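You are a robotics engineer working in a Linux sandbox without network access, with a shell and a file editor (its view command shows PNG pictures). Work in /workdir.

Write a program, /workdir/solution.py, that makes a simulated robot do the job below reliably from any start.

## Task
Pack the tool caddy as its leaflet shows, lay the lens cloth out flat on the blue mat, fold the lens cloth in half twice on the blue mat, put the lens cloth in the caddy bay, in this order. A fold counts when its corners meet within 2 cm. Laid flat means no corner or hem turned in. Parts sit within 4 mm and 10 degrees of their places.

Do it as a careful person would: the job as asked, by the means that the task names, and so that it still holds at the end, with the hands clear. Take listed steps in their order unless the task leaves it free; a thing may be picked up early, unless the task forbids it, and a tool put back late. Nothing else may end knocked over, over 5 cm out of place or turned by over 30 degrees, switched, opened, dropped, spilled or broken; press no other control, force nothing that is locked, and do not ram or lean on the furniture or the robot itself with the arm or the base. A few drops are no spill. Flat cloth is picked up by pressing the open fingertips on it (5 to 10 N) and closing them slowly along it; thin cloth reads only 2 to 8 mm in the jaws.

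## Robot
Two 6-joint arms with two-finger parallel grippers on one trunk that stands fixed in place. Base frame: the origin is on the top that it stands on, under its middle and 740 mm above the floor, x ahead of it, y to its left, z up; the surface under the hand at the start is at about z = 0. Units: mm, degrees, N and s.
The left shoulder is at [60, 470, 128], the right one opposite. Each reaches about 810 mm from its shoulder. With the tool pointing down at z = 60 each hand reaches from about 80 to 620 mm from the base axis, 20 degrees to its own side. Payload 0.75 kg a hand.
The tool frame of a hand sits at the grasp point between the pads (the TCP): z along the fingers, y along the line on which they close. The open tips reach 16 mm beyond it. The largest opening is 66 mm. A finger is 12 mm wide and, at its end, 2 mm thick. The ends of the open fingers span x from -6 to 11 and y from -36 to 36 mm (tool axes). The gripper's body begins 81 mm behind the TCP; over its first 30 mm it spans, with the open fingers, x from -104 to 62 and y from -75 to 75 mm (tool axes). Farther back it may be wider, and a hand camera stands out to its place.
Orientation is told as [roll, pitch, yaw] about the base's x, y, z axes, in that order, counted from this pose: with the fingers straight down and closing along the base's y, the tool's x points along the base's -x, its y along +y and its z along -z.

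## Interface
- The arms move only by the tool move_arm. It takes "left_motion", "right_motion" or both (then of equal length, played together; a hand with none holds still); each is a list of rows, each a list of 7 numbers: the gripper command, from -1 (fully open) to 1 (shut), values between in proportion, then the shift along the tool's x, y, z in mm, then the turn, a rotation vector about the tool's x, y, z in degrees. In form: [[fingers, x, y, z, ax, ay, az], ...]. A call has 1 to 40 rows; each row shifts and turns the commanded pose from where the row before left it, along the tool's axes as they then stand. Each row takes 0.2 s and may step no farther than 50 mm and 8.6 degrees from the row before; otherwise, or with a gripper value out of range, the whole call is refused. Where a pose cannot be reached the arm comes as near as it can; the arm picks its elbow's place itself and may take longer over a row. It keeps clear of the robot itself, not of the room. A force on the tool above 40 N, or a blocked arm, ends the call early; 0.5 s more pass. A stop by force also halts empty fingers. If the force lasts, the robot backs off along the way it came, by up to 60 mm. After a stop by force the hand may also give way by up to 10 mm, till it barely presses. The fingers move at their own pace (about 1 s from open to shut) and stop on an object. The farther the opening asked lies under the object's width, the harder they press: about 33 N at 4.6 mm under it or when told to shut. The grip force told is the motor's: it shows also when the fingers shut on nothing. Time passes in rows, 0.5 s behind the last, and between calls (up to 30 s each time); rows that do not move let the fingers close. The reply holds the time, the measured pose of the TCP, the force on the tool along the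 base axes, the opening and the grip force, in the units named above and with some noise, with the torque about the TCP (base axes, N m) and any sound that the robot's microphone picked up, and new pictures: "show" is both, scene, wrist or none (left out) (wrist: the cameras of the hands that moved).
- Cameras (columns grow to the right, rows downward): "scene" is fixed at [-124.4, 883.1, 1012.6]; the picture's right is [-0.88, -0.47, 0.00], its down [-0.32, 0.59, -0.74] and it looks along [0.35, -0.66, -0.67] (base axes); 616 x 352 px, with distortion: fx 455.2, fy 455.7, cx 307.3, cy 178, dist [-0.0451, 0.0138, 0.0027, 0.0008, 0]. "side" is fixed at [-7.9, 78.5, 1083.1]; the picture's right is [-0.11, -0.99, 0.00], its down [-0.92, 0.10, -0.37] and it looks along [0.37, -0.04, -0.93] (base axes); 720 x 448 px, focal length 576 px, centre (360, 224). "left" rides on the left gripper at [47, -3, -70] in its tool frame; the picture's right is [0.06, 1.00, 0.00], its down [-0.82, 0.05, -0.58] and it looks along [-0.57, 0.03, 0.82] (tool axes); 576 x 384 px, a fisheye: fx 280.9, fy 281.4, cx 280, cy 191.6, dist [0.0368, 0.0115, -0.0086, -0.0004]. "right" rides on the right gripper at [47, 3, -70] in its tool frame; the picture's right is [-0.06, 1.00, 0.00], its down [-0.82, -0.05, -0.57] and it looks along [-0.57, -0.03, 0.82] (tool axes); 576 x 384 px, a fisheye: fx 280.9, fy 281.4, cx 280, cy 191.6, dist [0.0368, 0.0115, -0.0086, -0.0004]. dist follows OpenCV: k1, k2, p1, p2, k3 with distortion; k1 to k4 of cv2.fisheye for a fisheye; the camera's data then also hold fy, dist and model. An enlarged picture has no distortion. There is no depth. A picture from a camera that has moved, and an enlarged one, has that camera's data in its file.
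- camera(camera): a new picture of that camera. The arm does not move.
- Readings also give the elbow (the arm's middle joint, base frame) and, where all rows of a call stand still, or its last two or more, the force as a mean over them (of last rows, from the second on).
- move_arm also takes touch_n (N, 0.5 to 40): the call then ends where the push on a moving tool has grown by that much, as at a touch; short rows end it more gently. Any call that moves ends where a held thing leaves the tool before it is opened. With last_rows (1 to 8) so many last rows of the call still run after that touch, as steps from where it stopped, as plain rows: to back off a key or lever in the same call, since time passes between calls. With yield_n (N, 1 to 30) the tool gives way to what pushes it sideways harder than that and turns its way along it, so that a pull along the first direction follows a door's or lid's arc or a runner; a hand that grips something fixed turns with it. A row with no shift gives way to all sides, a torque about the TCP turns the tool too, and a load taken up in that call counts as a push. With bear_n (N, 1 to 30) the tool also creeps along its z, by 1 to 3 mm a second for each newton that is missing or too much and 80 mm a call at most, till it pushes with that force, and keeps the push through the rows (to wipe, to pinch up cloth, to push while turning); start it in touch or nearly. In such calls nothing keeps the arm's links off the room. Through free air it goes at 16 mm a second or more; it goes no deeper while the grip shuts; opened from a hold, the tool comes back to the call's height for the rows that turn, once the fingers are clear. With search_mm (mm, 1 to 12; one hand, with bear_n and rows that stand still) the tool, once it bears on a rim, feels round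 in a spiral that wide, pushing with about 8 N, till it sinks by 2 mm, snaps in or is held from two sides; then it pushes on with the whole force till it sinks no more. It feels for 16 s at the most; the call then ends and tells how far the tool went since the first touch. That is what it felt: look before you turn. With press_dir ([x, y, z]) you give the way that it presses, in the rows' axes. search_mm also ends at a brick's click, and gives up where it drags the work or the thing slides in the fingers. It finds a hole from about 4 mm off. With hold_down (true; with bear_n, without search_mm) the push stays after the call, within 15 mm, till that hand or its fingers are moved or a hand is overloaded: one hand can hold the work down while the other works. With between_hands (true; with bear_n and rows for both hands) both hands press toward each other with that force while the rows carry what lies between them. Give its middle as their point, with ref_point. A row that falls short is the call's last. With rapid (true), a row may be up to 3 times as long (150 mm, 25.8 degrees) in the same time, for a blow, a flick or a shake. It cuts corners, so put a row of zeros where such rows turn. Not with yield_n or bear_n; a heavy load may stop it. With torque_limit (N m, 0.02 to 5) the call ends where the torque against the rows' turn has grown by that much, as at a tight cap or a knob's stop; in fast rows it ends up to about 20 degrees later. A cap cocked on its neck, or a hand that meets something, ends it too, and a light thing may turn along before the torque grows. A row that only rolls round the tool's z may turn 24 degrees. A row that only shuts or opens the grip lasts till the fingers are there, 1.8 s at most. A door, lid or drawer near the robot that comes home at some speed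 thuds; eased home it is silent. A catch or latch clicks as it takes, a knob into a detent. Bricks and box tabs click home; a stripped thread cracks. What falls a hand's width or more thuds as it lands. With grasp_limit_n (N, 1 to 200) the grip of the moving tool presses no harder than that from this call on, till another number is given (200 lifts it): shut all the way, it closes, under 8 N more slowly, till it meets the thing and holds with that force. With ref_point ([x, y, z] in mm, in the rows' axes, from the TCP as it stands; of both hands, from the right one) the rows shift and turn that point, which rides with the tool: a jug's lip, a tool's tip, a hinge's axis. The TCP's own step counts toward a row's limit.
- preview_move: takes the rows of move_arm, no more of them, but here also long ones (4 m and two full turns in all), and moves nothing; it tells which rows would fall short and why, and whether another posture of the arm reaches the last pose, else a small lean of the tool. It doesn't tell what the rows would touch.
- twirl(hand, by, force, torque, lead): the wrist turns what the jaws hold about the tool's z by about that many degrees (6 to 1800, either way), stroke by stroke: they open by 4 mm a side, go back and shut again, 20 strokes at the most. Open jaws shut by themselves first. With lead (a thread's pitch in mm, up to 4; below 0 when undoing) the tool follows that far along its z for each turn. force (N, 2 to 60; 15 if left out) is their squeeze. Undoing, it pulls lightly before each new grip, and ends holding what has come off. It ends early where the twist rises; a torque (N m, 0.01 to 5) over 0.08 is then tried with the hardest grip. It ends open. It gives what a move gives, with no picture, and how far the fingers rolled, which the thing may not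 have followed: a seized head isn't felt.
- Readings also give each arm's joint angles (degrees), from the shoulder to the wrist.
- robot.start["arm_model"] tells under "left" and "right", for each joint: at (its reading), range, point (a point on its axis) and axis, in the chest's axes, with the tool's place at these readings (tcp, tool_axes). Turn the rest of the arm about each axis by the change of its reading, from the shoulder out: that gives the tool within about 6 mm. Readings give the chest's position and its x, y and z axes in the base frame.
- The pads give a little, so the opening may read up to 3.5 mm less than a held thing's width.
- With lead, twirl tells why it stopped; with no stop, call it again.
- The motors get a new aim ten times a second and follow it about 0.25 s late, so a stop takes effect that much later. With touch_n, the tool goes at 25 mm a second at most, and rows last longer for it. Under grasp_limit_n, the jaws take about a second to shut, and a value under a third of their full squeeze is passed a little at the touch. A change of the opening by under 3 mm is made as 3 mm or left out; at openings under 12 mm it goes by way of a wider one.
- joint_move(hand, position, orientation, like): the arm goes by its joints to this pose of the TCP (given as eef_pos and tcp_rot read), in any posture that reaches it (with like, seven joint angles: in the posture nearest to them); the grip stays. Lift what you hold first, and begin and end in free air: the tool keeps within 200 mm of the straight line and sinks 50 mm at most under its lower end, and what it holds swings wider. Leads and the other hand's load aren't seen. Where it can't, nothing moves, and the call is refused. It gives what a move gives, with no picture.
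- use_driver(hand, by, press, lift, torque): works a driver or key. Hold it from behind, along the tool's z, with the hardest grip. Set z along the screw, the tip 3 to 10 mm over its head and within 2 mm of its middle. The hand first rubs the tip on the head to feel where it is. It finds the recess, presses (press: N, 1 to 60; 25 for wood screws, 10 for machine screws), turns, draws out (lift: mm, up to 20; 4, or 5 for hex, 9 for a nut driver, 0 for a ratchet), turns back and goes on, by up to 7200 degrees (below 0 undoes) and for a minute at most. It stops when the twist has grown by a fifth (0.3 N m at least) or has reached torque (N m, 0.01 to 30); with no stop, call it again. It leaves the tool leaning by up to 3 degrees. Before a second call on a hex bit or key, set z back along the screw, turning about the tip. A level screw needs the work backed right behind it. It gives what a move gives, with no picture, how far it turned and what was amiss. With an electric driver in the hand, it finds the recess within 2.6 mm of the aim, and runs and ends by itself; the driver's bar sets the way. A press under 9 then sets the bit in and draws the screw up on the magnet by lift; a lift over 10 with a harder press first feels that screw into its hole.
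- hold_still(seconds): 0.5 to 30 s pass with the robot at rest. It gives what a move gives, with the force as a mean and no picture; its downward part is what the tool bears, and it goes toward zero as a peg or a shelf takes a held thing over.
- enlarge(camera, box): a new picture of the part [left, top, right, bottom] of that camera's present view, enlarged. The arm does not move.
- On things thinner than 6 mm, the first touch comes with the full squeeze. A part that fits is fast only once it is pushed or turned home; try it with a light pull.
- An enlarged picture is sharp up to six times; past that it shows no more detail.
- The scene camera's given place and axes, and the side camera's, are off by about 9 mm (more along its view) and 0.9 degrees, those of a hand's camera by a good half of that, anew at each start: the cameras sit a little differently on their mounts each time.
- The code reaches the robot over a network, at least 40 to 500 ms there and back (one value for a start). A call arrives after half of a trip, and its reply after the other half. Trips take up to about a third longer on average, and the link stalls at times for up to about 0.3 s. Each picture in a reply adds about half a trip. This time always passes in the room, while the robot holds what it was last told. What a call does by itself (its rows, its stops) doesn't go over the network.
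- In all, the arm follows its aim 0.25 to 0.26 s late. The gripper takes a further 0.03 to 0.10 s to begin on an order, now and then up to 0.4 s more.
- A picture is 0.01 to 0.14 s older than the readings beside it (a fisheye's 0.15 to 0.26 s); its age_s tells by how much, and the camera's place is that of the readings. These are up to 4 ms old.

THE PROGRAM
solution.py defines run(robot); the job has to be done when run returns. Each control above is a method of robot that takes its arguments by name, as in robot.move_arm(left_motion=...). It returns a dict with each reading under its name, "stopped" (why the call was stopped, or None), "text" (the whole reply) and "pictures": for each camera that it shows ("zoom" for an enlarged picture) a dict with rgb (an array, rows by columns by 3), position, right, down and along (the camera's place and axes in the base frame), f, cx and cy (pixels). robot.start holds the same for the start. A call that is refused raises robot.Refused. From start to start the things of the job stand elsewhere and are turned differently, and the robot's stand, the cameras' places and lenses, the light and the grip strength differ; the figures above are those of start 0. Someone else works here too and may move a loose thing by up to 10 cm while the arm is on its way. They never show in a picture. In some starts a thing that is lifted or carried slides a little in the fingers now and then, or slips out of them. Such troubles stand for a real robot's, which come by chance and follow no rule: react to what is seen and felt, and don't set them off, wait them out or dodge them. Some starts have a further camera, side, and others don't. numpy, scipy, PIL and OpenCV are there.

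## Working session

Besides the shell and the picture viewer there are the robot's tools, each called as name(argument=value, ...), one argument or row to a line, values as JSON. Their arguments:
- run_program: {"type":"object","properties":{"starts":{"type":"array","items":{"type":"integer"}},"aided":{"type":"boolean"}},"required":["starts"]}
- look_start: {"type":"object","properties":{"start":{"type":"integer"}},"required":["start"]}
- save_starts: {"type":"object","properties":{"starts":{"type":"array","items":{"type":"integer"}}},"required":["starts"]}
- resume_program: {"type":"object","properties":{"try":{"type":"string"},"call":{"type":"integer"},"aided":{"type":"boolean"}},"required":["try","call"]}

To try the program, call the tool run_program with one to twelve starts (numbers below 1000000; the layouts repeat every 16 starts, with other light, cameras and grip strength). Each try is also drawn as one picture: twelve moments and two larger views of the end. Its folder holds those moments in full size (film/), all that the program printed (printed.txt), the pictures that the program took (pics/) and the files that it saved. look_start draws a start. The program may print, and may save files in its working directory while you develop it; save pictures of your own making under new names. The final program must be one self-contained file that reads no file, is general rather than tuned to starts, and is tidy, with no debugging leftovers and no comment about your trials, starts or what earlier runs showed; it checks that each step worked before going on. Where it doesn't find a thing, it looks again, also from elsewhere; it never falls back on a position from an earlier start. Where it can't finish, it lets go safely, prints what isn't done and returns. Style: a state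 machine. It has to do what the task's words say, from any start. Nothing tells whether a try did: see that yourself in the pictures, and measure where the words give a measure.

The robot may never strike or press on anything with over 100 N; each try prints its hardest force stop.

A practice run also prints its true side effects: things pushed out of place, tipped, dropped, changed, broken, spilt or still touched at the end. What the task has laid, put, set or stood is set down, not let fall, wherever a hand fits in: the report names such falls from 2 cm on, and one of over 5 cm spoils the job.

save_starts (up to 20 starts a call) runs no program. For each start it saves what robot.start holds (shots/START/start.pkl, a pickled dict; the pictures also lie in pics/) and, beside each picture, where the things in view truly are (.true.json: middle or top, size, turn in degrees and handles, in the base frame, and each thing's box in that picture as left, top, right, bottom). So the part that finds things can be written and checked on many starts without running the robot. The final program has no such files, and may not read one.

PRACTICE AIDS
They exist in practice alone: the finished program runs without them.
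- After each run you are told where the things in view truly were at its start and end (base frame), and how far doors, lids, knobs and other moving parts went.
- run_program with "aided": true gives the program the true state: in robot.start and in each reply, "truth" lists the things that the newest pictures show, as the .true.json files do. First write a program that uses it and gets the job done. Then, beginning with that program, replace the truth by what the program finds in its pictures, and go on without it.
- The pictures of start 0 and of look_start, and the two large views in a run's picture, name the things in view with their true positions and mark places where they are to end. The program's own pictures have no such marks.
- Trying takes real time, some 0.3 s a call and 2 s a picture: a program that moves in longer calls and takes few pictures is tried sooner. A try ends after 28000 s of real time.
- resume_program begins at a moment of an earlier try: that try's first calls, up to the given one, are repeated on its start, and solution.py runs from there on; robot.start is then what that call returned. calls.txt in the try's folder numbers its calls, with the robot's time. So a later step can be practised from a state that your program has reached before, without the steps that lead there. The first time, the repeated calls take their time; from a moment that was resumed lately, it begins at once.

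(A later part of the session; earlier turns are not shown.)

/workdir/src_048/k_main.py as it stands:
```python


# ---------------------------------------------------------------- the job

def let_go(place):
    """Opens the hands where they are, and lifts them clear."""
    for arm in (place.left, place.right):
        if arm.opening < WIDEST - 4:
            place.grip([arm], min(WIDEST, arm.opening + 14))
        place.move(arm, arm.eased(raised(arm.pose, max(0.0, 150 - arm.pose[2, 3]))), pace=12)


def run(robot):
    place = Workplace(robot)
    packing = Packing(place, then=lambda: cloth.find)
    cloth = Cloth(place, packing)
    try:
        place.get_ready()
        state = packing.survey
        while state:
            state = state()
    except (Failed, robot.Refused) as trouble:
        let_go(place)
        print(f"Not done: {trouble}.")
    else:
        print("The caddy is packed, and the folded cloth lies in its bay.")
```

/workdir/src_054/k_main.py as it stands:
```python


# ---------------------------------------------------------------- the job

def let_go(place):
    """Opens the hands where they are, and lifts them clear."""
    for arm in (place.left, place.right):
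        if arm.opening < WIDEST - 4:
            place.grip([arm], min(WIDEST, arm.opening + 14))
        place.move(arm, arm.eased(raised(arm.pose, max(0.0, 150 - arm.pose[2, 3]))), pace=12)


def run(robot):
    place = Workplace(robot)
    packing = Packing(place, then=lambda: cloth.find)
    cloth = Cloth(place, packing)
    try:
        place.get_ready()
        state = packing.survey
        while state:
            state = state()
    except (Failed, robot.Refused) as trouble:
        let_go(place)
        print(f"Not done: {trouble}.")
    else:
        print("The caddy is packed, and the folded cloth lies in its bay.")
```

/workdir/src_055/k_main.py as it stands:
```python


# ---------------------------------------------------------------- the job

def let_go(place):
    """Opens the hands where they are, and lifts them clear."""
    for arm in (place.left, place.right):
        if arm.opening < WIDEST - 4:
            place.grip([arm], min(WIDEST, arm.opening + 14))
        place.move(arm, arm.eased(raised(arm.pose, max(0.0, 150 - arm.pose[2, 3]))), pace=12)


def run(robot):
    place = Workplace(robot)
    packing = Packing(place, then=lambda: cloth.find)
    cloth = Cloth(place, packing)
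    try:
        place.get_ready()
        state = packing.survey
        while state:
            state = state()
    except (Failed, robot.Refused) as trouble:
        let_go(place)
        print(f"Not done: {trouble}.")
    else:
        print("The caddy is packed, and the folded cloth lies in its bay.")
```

```bash
cd /workdir && cat src/j_cloth.py
```

```text
# ---------------------------------------------------------------- the cloth

class Cloth(Stage):
    """The states that lay the cloth out on the mat, fold it twice, and put it in the bay."""

    NEAR_HEM, RIGHT_HEM, FOLDED_HEM = -144.0, -128.0, -37.0     # places on the mat
    DRAPING = ((145, 250), (195, 205), (285, 140))      # x and z of the hands, from where the cloth hangs clear of the caddy
    DRAG = 62.0             # how far the laid cloth is drawn along to smooth it
    FETCHED_HEM = -55.0     # heading of the left hem when the cloth lies between the caddy and the arm's foot
    FIRST_OVERSHOOT, SECOND_OVERSHOOT = (7.5, -3.0), 2.0     # how far beyond its place a hem is laid: it springs back
    # How the hands lift two layers, and how they bring in a hem that makes so many: (ahead, height, roll of the fingers).
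    RAISING = ((22, 40, -5.5), (46, 80, -11), (78, 110, -15))
    ARRIVING = {1: ((-90, 85, 3), (-58, 64, 3), (-20, 28, 3)),
                2: ((-100, 78, 6), (-70, 50, 6), (-34, 18, 6)),
                4: ((-100, 112, -15), (-64, 72, -15), (-34, 22, -4.5))}
    # How far from the hems and from the crease the two layers are pinched; the best comes first.
    INSETS = ((50, 14), (50, 9), (43, 9), (36, 9), (26, 14), (20, 10), (18, 22))

    def __init__(self, place, packing):
        super().__init__(place)
        self.packing, self.left, self.right = packing, place.left, place.right
        self.hands = self.outline = self.pinches = None
        self.ways = self.left_stub = None       # how the hands carry a hem, and how much of it is left of the left one
        self.shape = self.lower = None          # the rectangle that the cloth covers, and the hem that a fold is laid on
        self.flaw = self.lacking = None         # where the laid cloth falls short of its square, and by how much

    def on_mat(self, x, y, z=MAT_TOP):
        return apply(self.place.mat, (x, y, z))

    @property
    def ahead(self):
        """Heading of the mat's sides that run away from the robot."""
        return yaw_of(self.place.mat)

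    # ------------------------------------------------------------ looking

    def trace(self, pictures, middle, reach, height, cell=1.25):
        solids = [self.packing.fixed[-1]] + self.packing.bodies() if height < BAY_FLOOR else self.packing.bodies()
        return Outline(pictures, middle, reach, height, solids, cell)

    def overview(self, middle, height, size=CLOTH, enough=0.98):
        """Looks at the cloth from above with the nearer hand, until all of its outline has been seen."""
        place = self.place
        on_mat = middle[1] > place.caddy[1, 3] + CADDY_HALF[1]
        arm = self.left if on_mat else self.right
        place.make_room(arm, middle)
        arm.set_opening(WIDEST)
        pictures = []
        for distance, ahead in ((170 + size, -28), (130 + size, -18), (80 + size, -8), (50 + size, 6)):
            poses = [gaze(middle, distance, self.ahead + yaw, ahead, slant=30) for yaw in (0, 90, -90, 180)]
            for pose in sorted(poses, key=lambda pose: abs(arm.twist(pose) - arm.joints[5])):
                if not arm.reaches(pose) or hand_gap(pose, WIDEST, place.furniture) < 20:
                    continue
                picture = place.view(arm, pose)
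                if on_mat:
                    yellow = blurred(picture.colours["yellow"], 3)
                    place.locator.mat(picture, lambda points: sample(yellow, picture.project(points)) > 0.05)
                pictures.append(picture)
                self.outline = self.trace(pictures, middle, size / 2 + 110, height)
                if self.outline.area > 4000 and (self.outline.in_view > enough or len(pictures) > 2):
                    return self.outline
        raise Failed("the cloth is not where it was put")

    # ------------------------------------------------------------ taking hold

    def refitted(self, pinch, picture, misses):
        """The pinch as it is to be made, given a picture from above it; None if the cloth is no longer about there."""
        close = self.trace([picture], pinch.anchor, 90, self.outline.height)
        if not pinch.stack:
            inward = unit((close.middle - pinch.middle) * (1, 1, 0))
            return Pinch.on_top(close, pinch.middle + 5 * bool(misses) * inward, pinch.way, 20)
        if misses:
            return pinch.fitted(close, 4).on_mat(self.place.mat)
        if not self.outline.matches(close, pinch.anchor):
            return None
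        # Cloth that stands up seems to reach too far from any one place; only what both views show is on the mat.
        return pinch.fitted(self.trace(self.outline.pictures + [picture], pinch.anchor, 90, close.height)).on_mat(self.place.mat)

    def take(self, attempts=3):
        """Makes the pinches, each a little deeper if it misses. Tells whether all hands hold the cloth."""
        hands = self.hands
        for misses in range(attempts):
            empty = {arm: pinch for arm, pinch in self.pinches.items() if arm not in hands.holding}
            if not empty:
                break
            pictures = hands.reach({arm: pinch.station(lift=HOVER) for arm, pinch in empty.items()})
            empty = {arm: self.refitted(pinch, pictures[arm], misses) for arm, pinch in empty.items()}
            if None in empty.values():
                return False
            self.pinches.update(empty)
            hands.pinch(empty)
        return len(hands.holding) == len(self.pinches)

    def lifts_clear(self, tracks):
        """Lifts the pinched hem, and tells whether no layer has stayed behind on the mat."""
        self.hands.lead(tracks, 16, look=True)
        under = upright(*self.left.tip[:2], self.pinches[self.left].way, MAT_TOP)
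        behind = apply(under, level(grid((-16, -18, -20), (14, 18, 22)), 0))
        return len(self.hands.holding) == 2 and cloth_at(self.place.look(self.left), behind).mean() < 0.5

    def put_back(self):
        """Lets the cloth go where it was taken."""
        tracks = {arm: [pinch.station(1.0, 6), pinch.station(0.0, 6), pinch.station(0.0, HOVER)]
                  for arm, pinch in self.pinches.items() if arm in self.hands.holding}
        if tracks:
            self.hands.lead(tracks, 12)
        self.hands.withdraw()

    @property
    def facing(self):
        """The sides with which the hands' cameras face each other while they carry a hem ahead of the cloth."""
        return {self.left: 1, self.right: -1}

    @property
    def pinching(self):
        return {arm: pinch.stations for arm, pinch in self.pinches.items()}

    # ------------------------------------------------------------ laying out

    def find(self):
        """Looks over the table for the cloth."""
        place = self.place
        beside_mat = block((-200, 200), (MAT_HALF + 15, 500), (0, 12), 500).placed(place.mat)
        walls = [solid.placed(place.caddy) for solid in ROUND_BAY]
        self.hands = Hands(place, place.furniture + walls + [beside_mat], self.packing.bodies())
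        self.right.set_opening(WIDEST)
        pictures = []
        for (x, y), yaw, ahead in self.packing.SURVEY[2:]:
            pictures.append(place.view(self.right, gaze((x, y, 0), 330, yaw, ahead)))
            outline = self.trace(pictures, (350, place.right_edge + 350), 420, LAYER, cell=4.0)
            if outline.area > 12000 and outline.in_view > 0.6:
                self.overview(outline.middle, LAYER, enough=0.9)
                return self.fetch
        raise Failed("the cloth was not found")

    def fetch(self):
        """Slides the cloth by its left hem round the arm's foot, until the left hand reaches that hem's near corner."""
        self.attempt("fetch", 4, "the cloth could not be brought within reach of both hands")
        place, hands, arm = self.place, self.hands, self.right
        foot = arm.shoulder * (1, 1, 0)
        corner = self.outline.corner(-25, -1)
        spots = (np.array([length, -22, 0]) for length in range(45, 200, 5))
        spot = next(spot for spot in spots if np.linalg.norm(apply(corner.pose, spot) - foot) > 190 + 10 * self.tries["fetch"])
        gate = apply(place.caddy, (-CADDY_HALF[0], -CADDY_HALF[1], 0))
        y = self.left.shoulder[1] - 622
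        goal = upright(gate[0] - max(50, (y - gate[1] + 12) / np.tan(np.radians(-self.FETCHED_HEM))), y, self.FETCHED_HEM, LAYER)
        start, entry = apply(corner.pose, spot), apply(goal, spot + (95, -12, 0))
        between = (start + entry) / 2 - foot
        route = [(start, yaw_of(corner.pose)), (apply(goal, spot), self.FETCHED_HEM)]
        if start[1] < entry[1]:
            route[1:1] = [(foot + between * max(1, 195 / np.linalg.norm(between)), (route[0][1] + self.FETCHED_HEM) / 2),
                          (entry, self.FETCHED_HEM)]
        track = [Station(at_height(point, LAYER), way, opening=44, firm=True) for point, way in route]
        if hands.plan({arm: track}) is None:
            raise Failed("the cloth's hem is out of reach")
        hands.slide(arm, track)
        self.overview(apply(goal, (130, -30, 0)), LAYER, enough=0.95)
        return self.lift

    def draping(self, gap):
        """Tracks that hang the cloth in front of the mat by a hem held that wide, and begin to draw it onto the mat."""
        left = min(self.on_mat(0, self.RIGHT_HEM + CLOTH - self.left_stub)[1], self.right.shoulder[1] + 545 + gap)
        return {arm: [Station(np.array([x, y, z]), self.ways[arm]) for x, z in self.DRAPING]
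                for arm, y in ((self.left, left), (self.right, left - gap))}

    def stretch(self):
        """Hangs the cloth in front of the mat and draws the held hem straight. Tells how far apart the hands hold it."""
        wanted = gap = min(apart(*(pinch.middle for pinch in self.pinches.values())), CLOTH - 30) - 4
        self.hands.lead(first(self.draping(gap)), 22, look=True)
        while wanted < CLOTH - 22 and wanted - gap < 4:
            wanted += 8
            self.hands.lead(first(self.draping(wanted)), shifts={arm: np.zeros(3) for arm in self.pinches})
            gap = apart(self.left.tip, self.right.tip)
        return gap - 3

    def rising(self, hem):
        """Tracks that draw the fetched hem, which runs along that heading, clear of the caddy, lift it,
        and turn it across the robot's front."""
        self.ways = {arm: self.ahead + pinch.way - hem - 90 for arm, pinch in self.pinches.items()}
        gap = min(apart(*(pinch.middle for pinch in self.pinches.values())), CLOTH - 30) - 4
        middle = np.array([self.DRAPING[0][0] + 20, self.left.shoulder[1] - 660, self.DRAPING[0][1]])
        clear = {arm: pinch.middle + (-25, 0, 0) + 25 * (arm is self.right) * along(hem - 90) for arm, pinch in self.pinches.items()}
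        return {arm: [Station(at_height(clear[arm], 20), pinch.way), Station(at_height(clear[arm] + (0, 15, 0), 80), pinch.way),
                      Station(middle + self.facing[arm] * gap / 2 * along(100), self.ways[arm] + 10, most_lean=24)]
                for arm, pinch in self.pinches.items()}

    def lift(self):
        """Takes the left hem by its near corner and as far along as the right hand can, and lifts the cloth."""
        self.attempt("lift", 9, "the cloth could not be picked up")
        hands, outline = self.hands, self.outline
        near, far = (at_height(outline.corner(self.FETCHED_HEM + turned, side).point, LAYER / 2)
                     for turned, side in ((-85, 1), (-70, -1)))
        hem = heading(far - near)
        left = Pinch.on_top(outline, near, -163)
        if left is None or hands.plan({self.left: left.stations}, sides=self.facing) is None:
            return self.fetch
        for share, skew in itertools.product((1.0, 0.85, 0.7)[:1 + self.tries["free hem"]], (0, 20, -20)):
            right = Pinch.on_top(outline, near + share * (far - near), hem - 90 + skew)
            self.pinches = {self.left: left, self.right: right}
            if right and apart(left.middle, right.middle) > 145:
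                if hands.plan(joined(self.pinching, self.rising(hem)), sides=self.facing) is not None:
                    break
        else:
            self.tries["free hem"] += 1
            hands.nudge(outline.inside(far - 25 * along(hem), 30 + 10 * self.tries["free hem"]), 45 * along(hem - 100))
            return self.look_again
        if not self.take():
            self.put_back()
            return self.look_again
        self.left_stub = (self.pinches[self.left].middle - near) @ along(hem) - 25
        hands.lead(self.rising(hem), 26, look=True)
        return self.lay

    def look_again(self):
        self.overview(self.outline.middle, LAYER, enough=0.95)
        return self.lift

    def laying(self, gap):
        """Tracks that lay the held hem down backward, short of its place; and tracks that then press on it,
        draw the gathered cloth out with the outer fingers, and pull the hem straight and along to its place."""
        down, flat = self.draping(gap), {}
        for arm, pinch in self.pinches.items():
            way, y = self.ways[arm], down[arm][0].point[1]
            end = np.array([self.on_mat(self.NEAR_HEM + CLOTH - 24, 0)[0], y, MAT_TOP + LAYER / 2]) + 16 * along(way)
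            pinch = replace(pinch, anchor=end - (self.DRAG, 0, 0), way=way)
            down[arm] += [Station(at_height(pinch.anchor + (ahead, 0, 0), z), way, most_lean=24)
                          for ahead, z in ((-10, 88), (34, 54), (28, 34), (8, 16))]
            flat[arm] = [replace(pinch.station(share), most_lean=24) for share in np.linspace(1, 0, 8)]
            flat[arm] += [replace(flat[arm][-1], point=pinch.middle + (self.DRAG * share, 5 * self.facing[arm], 0),
                                  most_lean=24 + 16 * share ** 2) for share in np.linspace(0, 1, 12)]
        return down, flat

    def lay(self):
        """Lays the hanging cloth out on the mat, and draws it flat."""
        hands = self.hands
        if hands.plan(joined(*self.laying(CLOTH - 50)), sides=self.facing) is None:
            raise Failed("the mat is out of reach")
        down, flat = self.laying(self.stretch())
        hands.lead(down, 22, look=True)
        hands.wipe(flat, 8.0)
        hands.withdraw()
        return self.inspect

    def inspect(self):
        """Checks that the cloth lies flat: it covers its whole square, right into the corners."""
        outline = self.overview(self.on_mat(self.NEAR_HEM + CLOTH / 2, self.RIGHT_HEM + CLOTH / 2), MAT_TOP + LAYER / 2)
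        self.shape = square, half = outline.rectangle((CLOTH / 2 + 1, CLOTH / 2 + 1))
        rim = apply(square, level(np.vstack([rectangle(half, 4.0)[0], grid((-1, 1), (-1, 1)) * half]), 0))
        self.flaw = rim[outline.depth(rim).argmin()]
        self.lacking = -float(outline.depth(self.flaw))
        if self.lacking < 25 and self.tries["square up"] < 2 and self.diagonals()[1] > 9:
            return self.square_up
        lenience = self.tries["turn over"] + self.tries["smooth"] / 2
< truncated 31 characters >lenience and outline.area > (0.995 - 0.005 * lenience) * CLOTH ** 2:
            return self.fold_once
        return self.smooth if self.lacking < 25 and self.tries["smooth"] < 3 else self.turn_over

    def diagonals(self):
        """The ends of the laid cloth's shorter diagonal, the left one first, and by how much it is the shorter."""
        corners = [self.outline.corner(yaw_of(self.shape[0]) + turned, 1).point for turned in (0, 90, 180, 270)]
        short, long = sorted((corners[0::2], corners[1::2]), key=lambda ends: apart(*ends))
        return sorted(short, key=lambda end: -end[1]), apart(*long) - apart(*short)

    def square_up(self):
        """Draws the blunt corners of a sheared cloth apart, so that the folds can meet."""
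        self.tries["square up"] += 1
        ends, difference = self.diagonals()
        inside = [at_height(end + 28 * unit(other - end), MAT_TOP + LAYER / 2) for end, other in (ends, ends[::-1])]
        stations = {arm: Station(point, heading(point - arm.shoulder) + 90) for arm, point in zip((self.left, self.right), inside)}
        if self.hands.plan({arm: [station.raised(HOVER), station] for arm, station in stations.items()}) is not None:
            self.hands.draw_apart(stations, 0.6 * difference + 2)
        return self.inspect

    def smooth(self):
        """Draws the hem out where it falls short of the square, or strokes a turned corner open."""
        self.tries["smooth"] += 1
        outline, square = self.outline, self.shape[0]
        edge = outline.points[np.linalg.norm(outline.points - self.flaw, axis=1).argmin()]
        x, y = np.sign(apply(inverse(square), self.flaw)[:2])
        corner = outline.corner(yaw_of(square) + 90 * (1 + x), x * y, edge)
        blunt = corner is not None and corner.missing > 6 and apart(corner.point, self.flaw) < 25
        if blunt and self.tries["smooth"] % 2:
            self.hands.smooth(Stroke(at_height(corner.point, MAT_TOP), heading(corner.point - edge), 1))
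        else:
            self.hands.nudge(outline.inside(edge, 9), (self.flaw - edge) * (1 + 2 / self.lacking))
        return self.inspect

    def draw_left(self, ahead):
        """Draws the cloth away from the caddy by its left hem, that far from the near corner."""
        self.attempt("draw left", 5, "the cloth's hem is out of reach")
        place = self.on_mat(self.NEAR_HEM + ahead, self.RIGHT_HEM + CLOTH + 8 * self.tries["draw left"])
        corner = self.outline.corner(self.ahead, -1)
        start = self.outline.inside(corner.inward(ahead, 0), 14)
        self.hands.nudge(start, (place - corner.inward(ahead, 0)) * (1, 1, 0))
        return self.inspect

    def turn_over(self):
        """Takes the near hem, which trailed and so lies clean, and lays the cloth out again on its other face."""
        hands, outline = self.hands, self.outline
        corners = {self.left: outline.corner(self.ahead, -1), self.right: outline.corner(self.ahead, 1)}
        if outline.in_view < 0.93 and self.tries["draw left"] < 2:
            return self.draw_left(0)
        way = heading(corners[self.left].point - corners[self.right].point) - 90
        self.pinches = {arm: Pinch.at_edge(at_height(corner.point, MAT_TOP), way, 28, 12 * corner.side, 1.5)
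                        for arm, corner in corners.items()}
        self.ways, self.left_stub = dict.fromkeys(corners, self.ahead), 12
        rising = {arm: [Station(at_height(pinch.anchor - 10 * along(way), 70), way)] for arm, pinch in self.pinches.items()}
        hem = self.place.mat @ upright(self.NEAR_HEM + CLOTH + 10, self.RIGHT_HEM + CLOTH - 12)
        over = self.landing(self.pinches, hem, {self.left: 0, self.right: 24 - CLOTH}, 1)[0]
        if hands.plan(joined(self.pinching, rising, self.draping(CLOTH - 28), over)) is None:
            return self.draw_left(0)
        self.attempt("turn over", 5, "the cloth could not be laid out flat")
        self.tries["smooth"] = self.tries["square up"] = 0
        if not self.take():
            self.put_back()
            return self.draw_left(0)
        hands.lead(rising, 16)
        gap = self.stretch()
        places = {self.left: 0, self.right: -gap}
        hands.lead(joined(self.draping(gap), first(self.landing(self.pinches, hem, places, 1)[0], 2)), 22)
        self.lay_on(hem, places, 1)
        return self.inspect

    # ------------------------------------------------------------ folding

    def landing(self, pinches, hem, places, layers):
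        """Tracks that lay the pinched hem down and let it go, and strokes that smooth it where it was held.

        It is to lie along the y axis of a pose, with the hands at their places on that axis. A fold comes in low,
        so that its last stretch draws it taut.
        """
        way, low, roll = yaw_of(hem), 7 + 2 * layers, 3 * layers
        steps = [*self.ARRIVING[layers], (0, low, roll), (11, low, 20, 22), (16, low + 5, 20, 28), (16, HOVER, 10, 28)]
        tracks = {arm: [Station(at_height(apply(hem, (ahead - pinch.depth, places[arm], 0)), z), way, *fingers, most_lean=28)
                        for ahead, z, *fingers in steps] for arm, pinch in pinches.items()}
        return tracks, {arm: Stroke(at_height(apply(hem, (0, places[arm], 0)), MAT_TOP), way, layers) for arm in pinches}

    def lay_on(self, hem, places, layers, creased=None):
        """Lays down the hem that the hands carry, and smooths its ends, but for a creased one."""
        hands = self.hands
        tracks, strokes = self.landing(self.pinches, hem, places, layers)
        hands.lead({arm: track[2:4] for arm, track in tracks.items()}, 14, look=True)
        hands.lead({arm: track[4:] for arm, track in tracks.items()}, 8, look=True)
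        hands.withdraw()
        for arm, stroke in strokes.items():
            if arm is not creased:
                hands.smooth(stroke)
        hands.withdraw()

    @staticmethod
    def mirrored(pinches, hem):
        """The places on the free hem that lie straight across from the pinches; any others would skew the fold."""
        return {arm: apply(inverse(hem), pinch.anchor)[1] for arm, pinch in pinches.items()}

    def fold_once(self):
        """Takes the right hem by its corners, draws the cloth toward the caddy, and folds it over to the left."""
        self.attempt("fold once", 4, "the cloth could not be folded")
        hands, outline = self.hands, self.outline
        way = yaw_of(self.shape[0]) + 90
        fitted = outline.hem(self.shape[0] @ upright(0, CLOTH / 2, 90))
        hem = upright(*fitted[:2, 3], way)
        goal = self.place.mat @ upright(self.NEAR_HEM + CLOTH / 2, self.FOLDED_HEM, 90)
        choices = []
        for arms in itertools.permutations((self.left, self.right)):
            pinches = {arm: Pinch.at_edge(at_height(outline.corner(way, side).point, MAT_TOP), way, 28, 12 * side, 1.5)
                       for arm, side in zip(arms, (-1, 1))}
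            pull = {arm: [Station(at_height(pinch.anchor - 10 * along(way), 55), way),
                          Station(at_height(apply(goal @ upright(22, 0) @ inverse(hem), pinch.anchor), 90), yaw_of(goal))]
                    for arm, pinch in pinches.items()}
            over = self.landing(pinches, goal @ upright(24, 0), self.mirrored(pinches, hem), 2)[0]
            choices.append((joined({arm: pinch.stations for arm, pinch in pinches.items()}, pull, over), pinches, pull))
        number = hands.plan(*(choice[0] for choice in choices))
        if number is None:
            return self.draw_left(CLOTH / 2)
        _, self.pinches, pull = choices[number]
        if not self.take():
            self.put_back()
            return self.inspect
        places = self.mirrored(self.pinches, hem)
        hands.lead(joined(pull, first(self.landing(self.pinches, goal, places, 2)[0], 2)), 16, look=True)
        seen = self.trace([self.place.look(arm) for arm in self.pinches], goal[:3, 3], 190, outline.height)
        self.lower = seen.hem(goal @ upright(11, 0)) @ inverse(fitted) @ hem
        # The less the cloth has followed, the less of it is held in the fingers.
        lag = apply(inverse(goal), self.lower[:3, 3])[0]
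        self.lay_on(self.lower @ upright(*self.FIRST_OVERSHOOT) @ upright(lag / 2, 0), places, 2)
        return self.check_first_fold

    def worst_miss(self, length):
        """A spot near that end of the folded hem which misses the lower hem most, and by how much it does.

        A layer that overshoots shows in the outline; one that falls short leaves the lower layer too long.
        """
        outline, ahead, ends = self.outline, self.lower[:3, 0], []
        for side in (-1, 1):
            corner, outward = apply(self.lower, (0, side * length / 2, 0)), side * self.lower[:3, 1]
            inside = corner - 24 * ahead - 18 * outward
            hem, crease = outline.edge(inside, ahead), outline.edge(inside, -ahead)
            beyond = (hem - corner) @ ahead
            if beyond < 5:
                beyond = min(0.0, CLOTH - 2 - 2 * apart(hem, crease))
            ends.append((inside, beyond * ahead + max(0.0, (outline.edge(inside, outward) - corner) @ outward - 2) * outward))
        return max(ends, key=lambda end: np.linalg.norm(end[1]))

    def check_first_fold(self):
        """Checks that the corners meet, and draws the upper layer along where they do not."""
        outline = self.overview(self.on_mat(self.NEAR_HEM + CLOTH / 2, self.FOLDED_HEM - CLOTH / 4), MAT_TOP + LAYER)
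        self.shape = outline.rectangle((CLOTH / 2, CLOTH / 4), give=10)
        spot, miss = self.worst_miss(CLOTH)
        if np.linalg.norm(miss) < (14 if self.tries["even out"] < 3 else 26):
            return self.fold_twice
        self.attempt("even out", 5, "the corners of the cloth's first fold do not meet")
        self.hands.nudge(outline.inside(at_height(spot + miss, outline.height), 14), -miss)
        return self.check_first_fold

    def fold_twice(self):
        """Takes both layers at the far end and folds them over to the near end, crease on crease."""
        self.attempt("fold twice", 4, "the cloth could not be folded a second time")
        hands, outline = self.hands, self.outline
        strip = self.shape[0]
        way = heading(np.subtract(*(outline.edge(apply(strip, (x, 0, 0)), -strip[:3, 1]) for x in (-90, 90))))
        hem = upright(*outline.edge(strip[:3, 3], along(way))[:2], way)
        corners = {arm: at_height(outline.corner(way, side).point, MAT_TOP) for arm, side in self.facing.items()}
        narrower = (outline.corner(way + 180, -1).point - corners[self.left]) @ along(way - 90)
        goal = hem @ upright(self.SECOND_OVERSHOOT, -np.clip(narrower + 3, -2, 10))
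        for (aside, inset), stack in itertools.product(self.INSETS, (1.5, 0.3)):
            self.pinches = {self.left: Pinch.at_edge(corners[self.left], way, 28, aside, 2.4, draw=14),
                            self.right: Pinch.at_edge(corners[self.right], way, 28, -inset, stack)}
            rising = {arm: [Station(at_height(pinch.anchor + ahead * along(way), z), way, roll) for ahead, z, roll in self.RAISING]
                      for arm, pinch in self.pinches.items()}
            over = self.landing(self.pinches, goal, self.mirrored(self.pinches, hem), 4)[0]
            if hands.plan(joined(self.pinching, rising, over)) is not None:
                break
        else:
            raise Failed("the folded cloth's far end is out of reach")
        # Jaws that read thin hold the lower layer by its very edge, and it would land short.
        thinnest = 2.05 if self.tries["fold twice"] == 1 else 0
        if not self.take() or self.left.opening < thinnest or not self.lifts_clear(first(rising)):
            self.put_back()
            return self.check_first_fold
        hands.lead(joined({arm: track[1:] for arm, track in rising.items()}, first(over, 2)), 16)
        self.lower = hem
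        self.lay_on(goal, self.mirrored(self.pinches, hem), 4, creased=self.right)
        return self.check_second_fold

    def see_packet(self, middle):
        self.shape = self.overview(middle, MAT_TOP + 2 * LAYER, CLOTH / 2).rectangle((CLOTH / 4, CLOTH / 4), give=10)

    def check_second_fold(self):
        self.see_packet(apply(self.lower, (-CLOTH / 4, 0, 0)))
        if np.linalg.norm(self.worst_miss(CLOTH / 2)[1]) > 40:
            raise Failed("the corners of the cloth's second fold do not meet")
        return self.stow

    # ------------------------------------------------------------ putting away

    def stow(self):
        """Takes the packet by its last fold, which holds all layers, and draws it over the caddy's wall into the bay."""
        self.attempt("stow", 5, "the cloth could not be put in the bay")
        place, hands, arm = self.place, self.hands, self.right
        packet, _ = self.shape
        way = yaw_of(packet) + 180
        spine = self.outline.edge(packet[:3, 3], packet[:3, 0])
        pinch = Pinch.at_edge(at_height(spine, MAT_TOP), way, 12 + 4 * self.tries["stow"], 0, 2.5, 7)
        self.pinches = {arm: pinch}
        wall = apply(place.caddy, (BAY_MIDDLE[0], CADDY_HALF[1], 0))
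        end = apply(place.caddy, (BAY_MIDDLE[0], -48, 0))
        route = ((pinch.anchor + (65, -8, 0), 5, 22), (wall + (-12, 69, 0), 18, 30), (wall + (26, 24, 0), 34, 46),
                 (wall + (28, -26, 0), 56, 52), (wall + (15, -86, 0), 79, 46), (end + (8, 35, 0), 87, 34), (end, 92, 18))
        drag = {arm: [Station(at_height(point, z), way - turned, 18, most_lean=max(0, 45 - turned / 2))
                      for point, turned, z in route]}
        letting_go = {arm: [replace(drag[arm][-1], opening=26), replace(drag[arm][-1], point=at_height(end, 70), opening=26)]}
        if hands.plan(joined(self.pinching, {arm: drag[arm][:-2]})) is None:
            raise Failed("the folded cloth is out of reach")
        place.park(self.left)
        if self.take(1):
            hands.lead(drag, 15, look=True)
        if arm.tip[1] > wall[1] - 40:
            middle = arm.tip + 40 * along(way)
            self.put_back()
            self.see_packet(middle)
            return self.stow
        hands.lead(letting_go, 15)
        hands.withdraw()
        return self.check_bay

    def check_bay(self):
        """Checks that none of the cloth hangs over the bay's walls, and takes the hands away."""
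        bay = self.place.caddy @ upright(*BAY_MIDDLE)
        points = apply(inverse(bay), self.overview(bay[:3, 3], BAY_FLOOR + 3 * LAYER, CLOTH / 2).points)[:, :2]
        over = np.sign(points) * np.maximum(np.abs(points) - BAY_HALF - 8, 0)
        if over.any():
            self.attempt("draw in", 3, "the cloth hangs out of its bay")
            shift = -(over.max(0) + over.min(0))
            self.hands.nudge(at_height(self.outline.middle, BAY_FLOOR + LAYER), self.place.caddy[:3, :2] @ (shift + 10 * np.sign(shift)))
            return self.check_bay
        for arm in (self.left, self.right):
            self.place.park(arm)
        return None
```

```bash
cd /workdir && cat src/k_main.py && cat build.py && wc -l src/*.py
```

```text
# ---------------------------------------------------------------- the job

def let_go(place):
    """Lowers what the hands hold until it touches down, opens them, and lifts them clear."""
    holding = [arm for arm in (place.left, place.right) if arm.grip > 0.9 and arm.opening > 0.9]
    if holding:
        place.follow({arm: arm.through([arm.eased(raised(arm.pose, 10 - arm.tip[2]))], 8) for arm in holding}, touch_n=7)
    for arm in (place.left, place.right):
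        if arm in holding:
            place.grip([arm], min(WIDEST, arm.opening + 14))
        place.move(arm, arm.eased(raised(arm.pose, max(0.0, 150 - arm.pose[2, 3]))), pace=12)


def run(robot):
    place = Workplace(robot)
    packing = Packing(place, then=lambda: cloth.find)
    cloth = Cloth(place, packing)
    try:
        place.get_ready()
        state = packing.survey
        while state:
            state = state()
    except (Failed, robot.Refused) as trouble:
        let_go(place)
        print(f"Not done: {trouble}.")
    else:
        print("The caddy is packed, and the folded cloth lies in its bay.")
import sys,glob,pickle,base64
s=''.join(open(f).read() for f in sorted(glob.glob('/workdir/src/*.py')))
open('/workdir/lib.py','w').write(s)
for f in sys.argv[1:]:
    if '@' in f:   # run@call : embed the snapshot taken at that call
        run,call=f.split('@'); notes=pickle.load(open(f'/workdir/runs/{run}/log.pkl','rb'))[2]
        blob=[n[2] for n in notes if n[1]=='snap' and n[0]==int(call)][-1]
        t=pickle.load(open(f'/workdir/runs/{run}/log.pkl','rb'))[1][int(call)-1][2]['time_s']
        s+='\n\nglobals().setdefault("SNAPS",{})[%r]=%r\n'%(t,base64.b64encode(blob))
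    else: s+='\n\n'+open(f).read()
open('/workdir/solution.py','w').write(s)
compile(s,'solution.py','exec')
   210 src/a_geometry.py
   204 src/b_vision.py
   446 src/c_robot.py
   231 src/d_fixtures.py
   179 src/e_parts.py
   123 src/f_workplace.py
   543 src/g_packing.py
   131 src/h_outline.py
   357 src/i_hands.py
   500 src/j_cloth.py
    29 src/k_main.py
  2953 total
```

```bash
cd /workdir && ls -t tmp/*.py | head -8 && for f in $(ls -t tmp/*.py | head -3); do echo "=== $f"; cat $f; done
```

```text
tmp/sp2.py
tmp/sp.py
tmp/landn.py
tmp/mz.py
tmp/e57.py
tmp/crop2.py
tmp/f1m.py
tmp/crop.py
=== tmp/sp2.py
import subprocess,re,numpy as np
R=np.load('tmp/sp.npy'); T=''.join(subprocess.run(['python3','res.py',p],capture_output=True,text=True).stdout for p in ('055','056','057'))
D={}
for l in T.splitlines():
    m=re.findall(r'(?:F2|end) z\d+ (\S+) (\S+) (\S+) ',l)
    if len(m)>=2: D[100+int(l[:2])]=[np.array([[0,0]]+[list(map(int,p.split(',')))[:2] for p in q],float) for q in m[-2:]]
F=np.array([D[int(r[0])][0] for r in R]);E=np.array([D[int(r[0])][1] for r in R])
sp=lambda c:np.linalg.norm(c[...,:,None,:]-c[...,None,:,:],axis=-1).max((-1,-2))
N=np.random.default_rng(0).normal(0,2,(300,len(R),1,2))
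for g in (0,0.8,1.2,1.6):
    row=[]
    for d in (-2,0,2,4,6,8):
        s=np.array([0,0,1,1])[:,None]*(np.c_[np.clip(d+g*(R[:,10]-113),-12,14),np.zeros(len(R))][:,None]+N)
        row.append('%d:%.2f/%.2f'%(d,(sp(F+s)<=20).mean(),(sp(E+s)<=20).mean()))
    print(g,*row)
for dy in (-4,-2,0,2,4):
    s=np.array([0,0,1,1])[:,None]*(np.c_[np.clip(3+1.2*(R[:,10]-113),-12,14),np.full(len(R),dy)][:,None]+N); k=R[:,0]>140
    print(dy,(sp(F+s)<=20)[:,k].mean().round(2),(sp(E+s)<=20)[:,k].mean().round(2))
G=np.arange(-24,25,1.)
for name,C in (('F2',F),('end',E)):
    al=np.min([sp(C+np.array([0,0,1,1])[:,None]*(x,0)) for x in G],0); both=np.min([sp(C+np.array([0,0,1,1])[:,None]*(x,y)) for x in G for y in G[8:-8]],0)
    print(name,(sp(C)<=20).mean().round(2),(al<=20).mean().round(2),(both<=20).mean().round(2),'pairs',(np.maximum(np.linalg.norm(C[:,0]-C[:,3],axis=1),np.linalg.norm(C[:,1]-C[:,2],axis=1))<=20).mean().round(2),'centroid',(np.linalg.norm(C-C.mean(1,keepdims=True),axis=2).max(1)<=20).mean().round(2))
=== tmp/sp.py
import sys,glob,re,pickle,numpy as np,pic,types
from multiprocessing import Pool
sys.path.insert(0,'tmp'); from landn import land
import solution as S
def one(d):
    n=land(d)
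    if n is None: return None
    st,calls,notes=pic.load(d[5:])
    state=None;before=after=flat=sn=None
    for q in notes:
        if q[1]=='state': state=q[2]
        if q[1]=='snap' and state=='fold_twice': sn=q[2]
        if q[1]=='outline':
            if state=='inspect': flat=q
            if state=='check_first_fold': before=q
            if state=='check_second_fold': after=q
    c=flat[3][0]; k=np.argsort(c[:,0]); a,f=k[:2],k[2:]; o=[a[c[a,1].argmax()],f[c[f,1].argmax()],f[c[f,1].argmin()],a[c[a,1].argmin()]]
    b,e=before[3][0][o],after[3][0][o]; P=before[2]
    reply=calls[n-1][2]
    for p in reply['pictures'].values(): p['rgb']=pic.rgb(p)
    w=S.restore(types.SimpleNamespace(start=reply),pickle.loads(sn))
    for arm in (w.left,w.right): arm.read(reply) if hasattr(arm,'read') else None
    pics={arm.side:arm.picture(reply) for arm in (w.left,w.right)}
    tl,tr=w.left.tip,w.right.tip
    def near(y):
        return P[(abs(P[:,1]-y)<4)&(P[:,0]<P[:,0].mean()),0].mean()
    mid=(P[:,1].min()+P[:,1].max())/2
    out=[int(d[-3:]),e[0,0]-e[3,0],e[0,0]-e[2,0],e[0,0]-e[1,0],tl[0]-near(mid),tr[0]-near(mid),tl[1]-mid,near(mid)-near(tl[1]+25),b[0,0]-near(mid)]
    for side,dys in (('left',(25,10,-10)),('right',(-10,-45))):
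        ol=S.Outline([pics[side]],tl+(70,0,0),90,10.0)
        for dy in dys: out.append(ol.edge(np.array([tl[0]+45,tl[1]+dy,10.]),np.array([1.,0,0]))[0]-near(mid))
    return out
if __name__=='__main__':
    R=np.array([r for r in Pool(6).map(one,sorted(glob.glob('runs/05[567]_*'))) if r]); np.save('tmp/sp.npy',R)
    for r in R[np.argsort(R[:,10])]: print('%d | c3 %3.0f in %3.0f out %3.0f | tips %3.0f %3.0f y %3.0f near %3.0f c0 %3.0f | L %3.0f %3.0f %3.0f R %3.0f %3.0f'%tuple(r))
    for name,y in (('pair',(R[:,2]+R[:,3])/2),('out',R[:,3])):
      for cols in ([4],[9],[10],[11],[12],[10,4],[9,4],[10,7],[10,4,7]):
        X=np.c_[np.ones(len(R)),R[:,cols]-R[:,cols].mean(0)]; w=np.linalg.lstsq(X,y,rcond=None)[0]; print(name,cols,w.round(2),y.std().round(1),(y-X@w).std().round(1))
    print(R.mean(0).round(1))
=== tmp/landn.py
import sys,glob,re
def land(d):
    L=[l for l in open(d+'/say.txt') if 'why' not in l]
    i=[i for i,l in enumerate(L) if '>> fold_twice' in l]
    if not i: return None
    S=L[i[-1]:]; S=S[:next(j for j,l in enumerate(S) if '>> stow' in l)]
    two=[l for l in S if re.search(r'lead l .* r ',l) and 'open' in l]
    return int(re.search(r'\[(\d+)\]',two[-2])[1])
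if __name__=='__main__': print(' '.join('%s:%d'%(d,land('runs/'+d)) for d in sys.argv[1:]))
```

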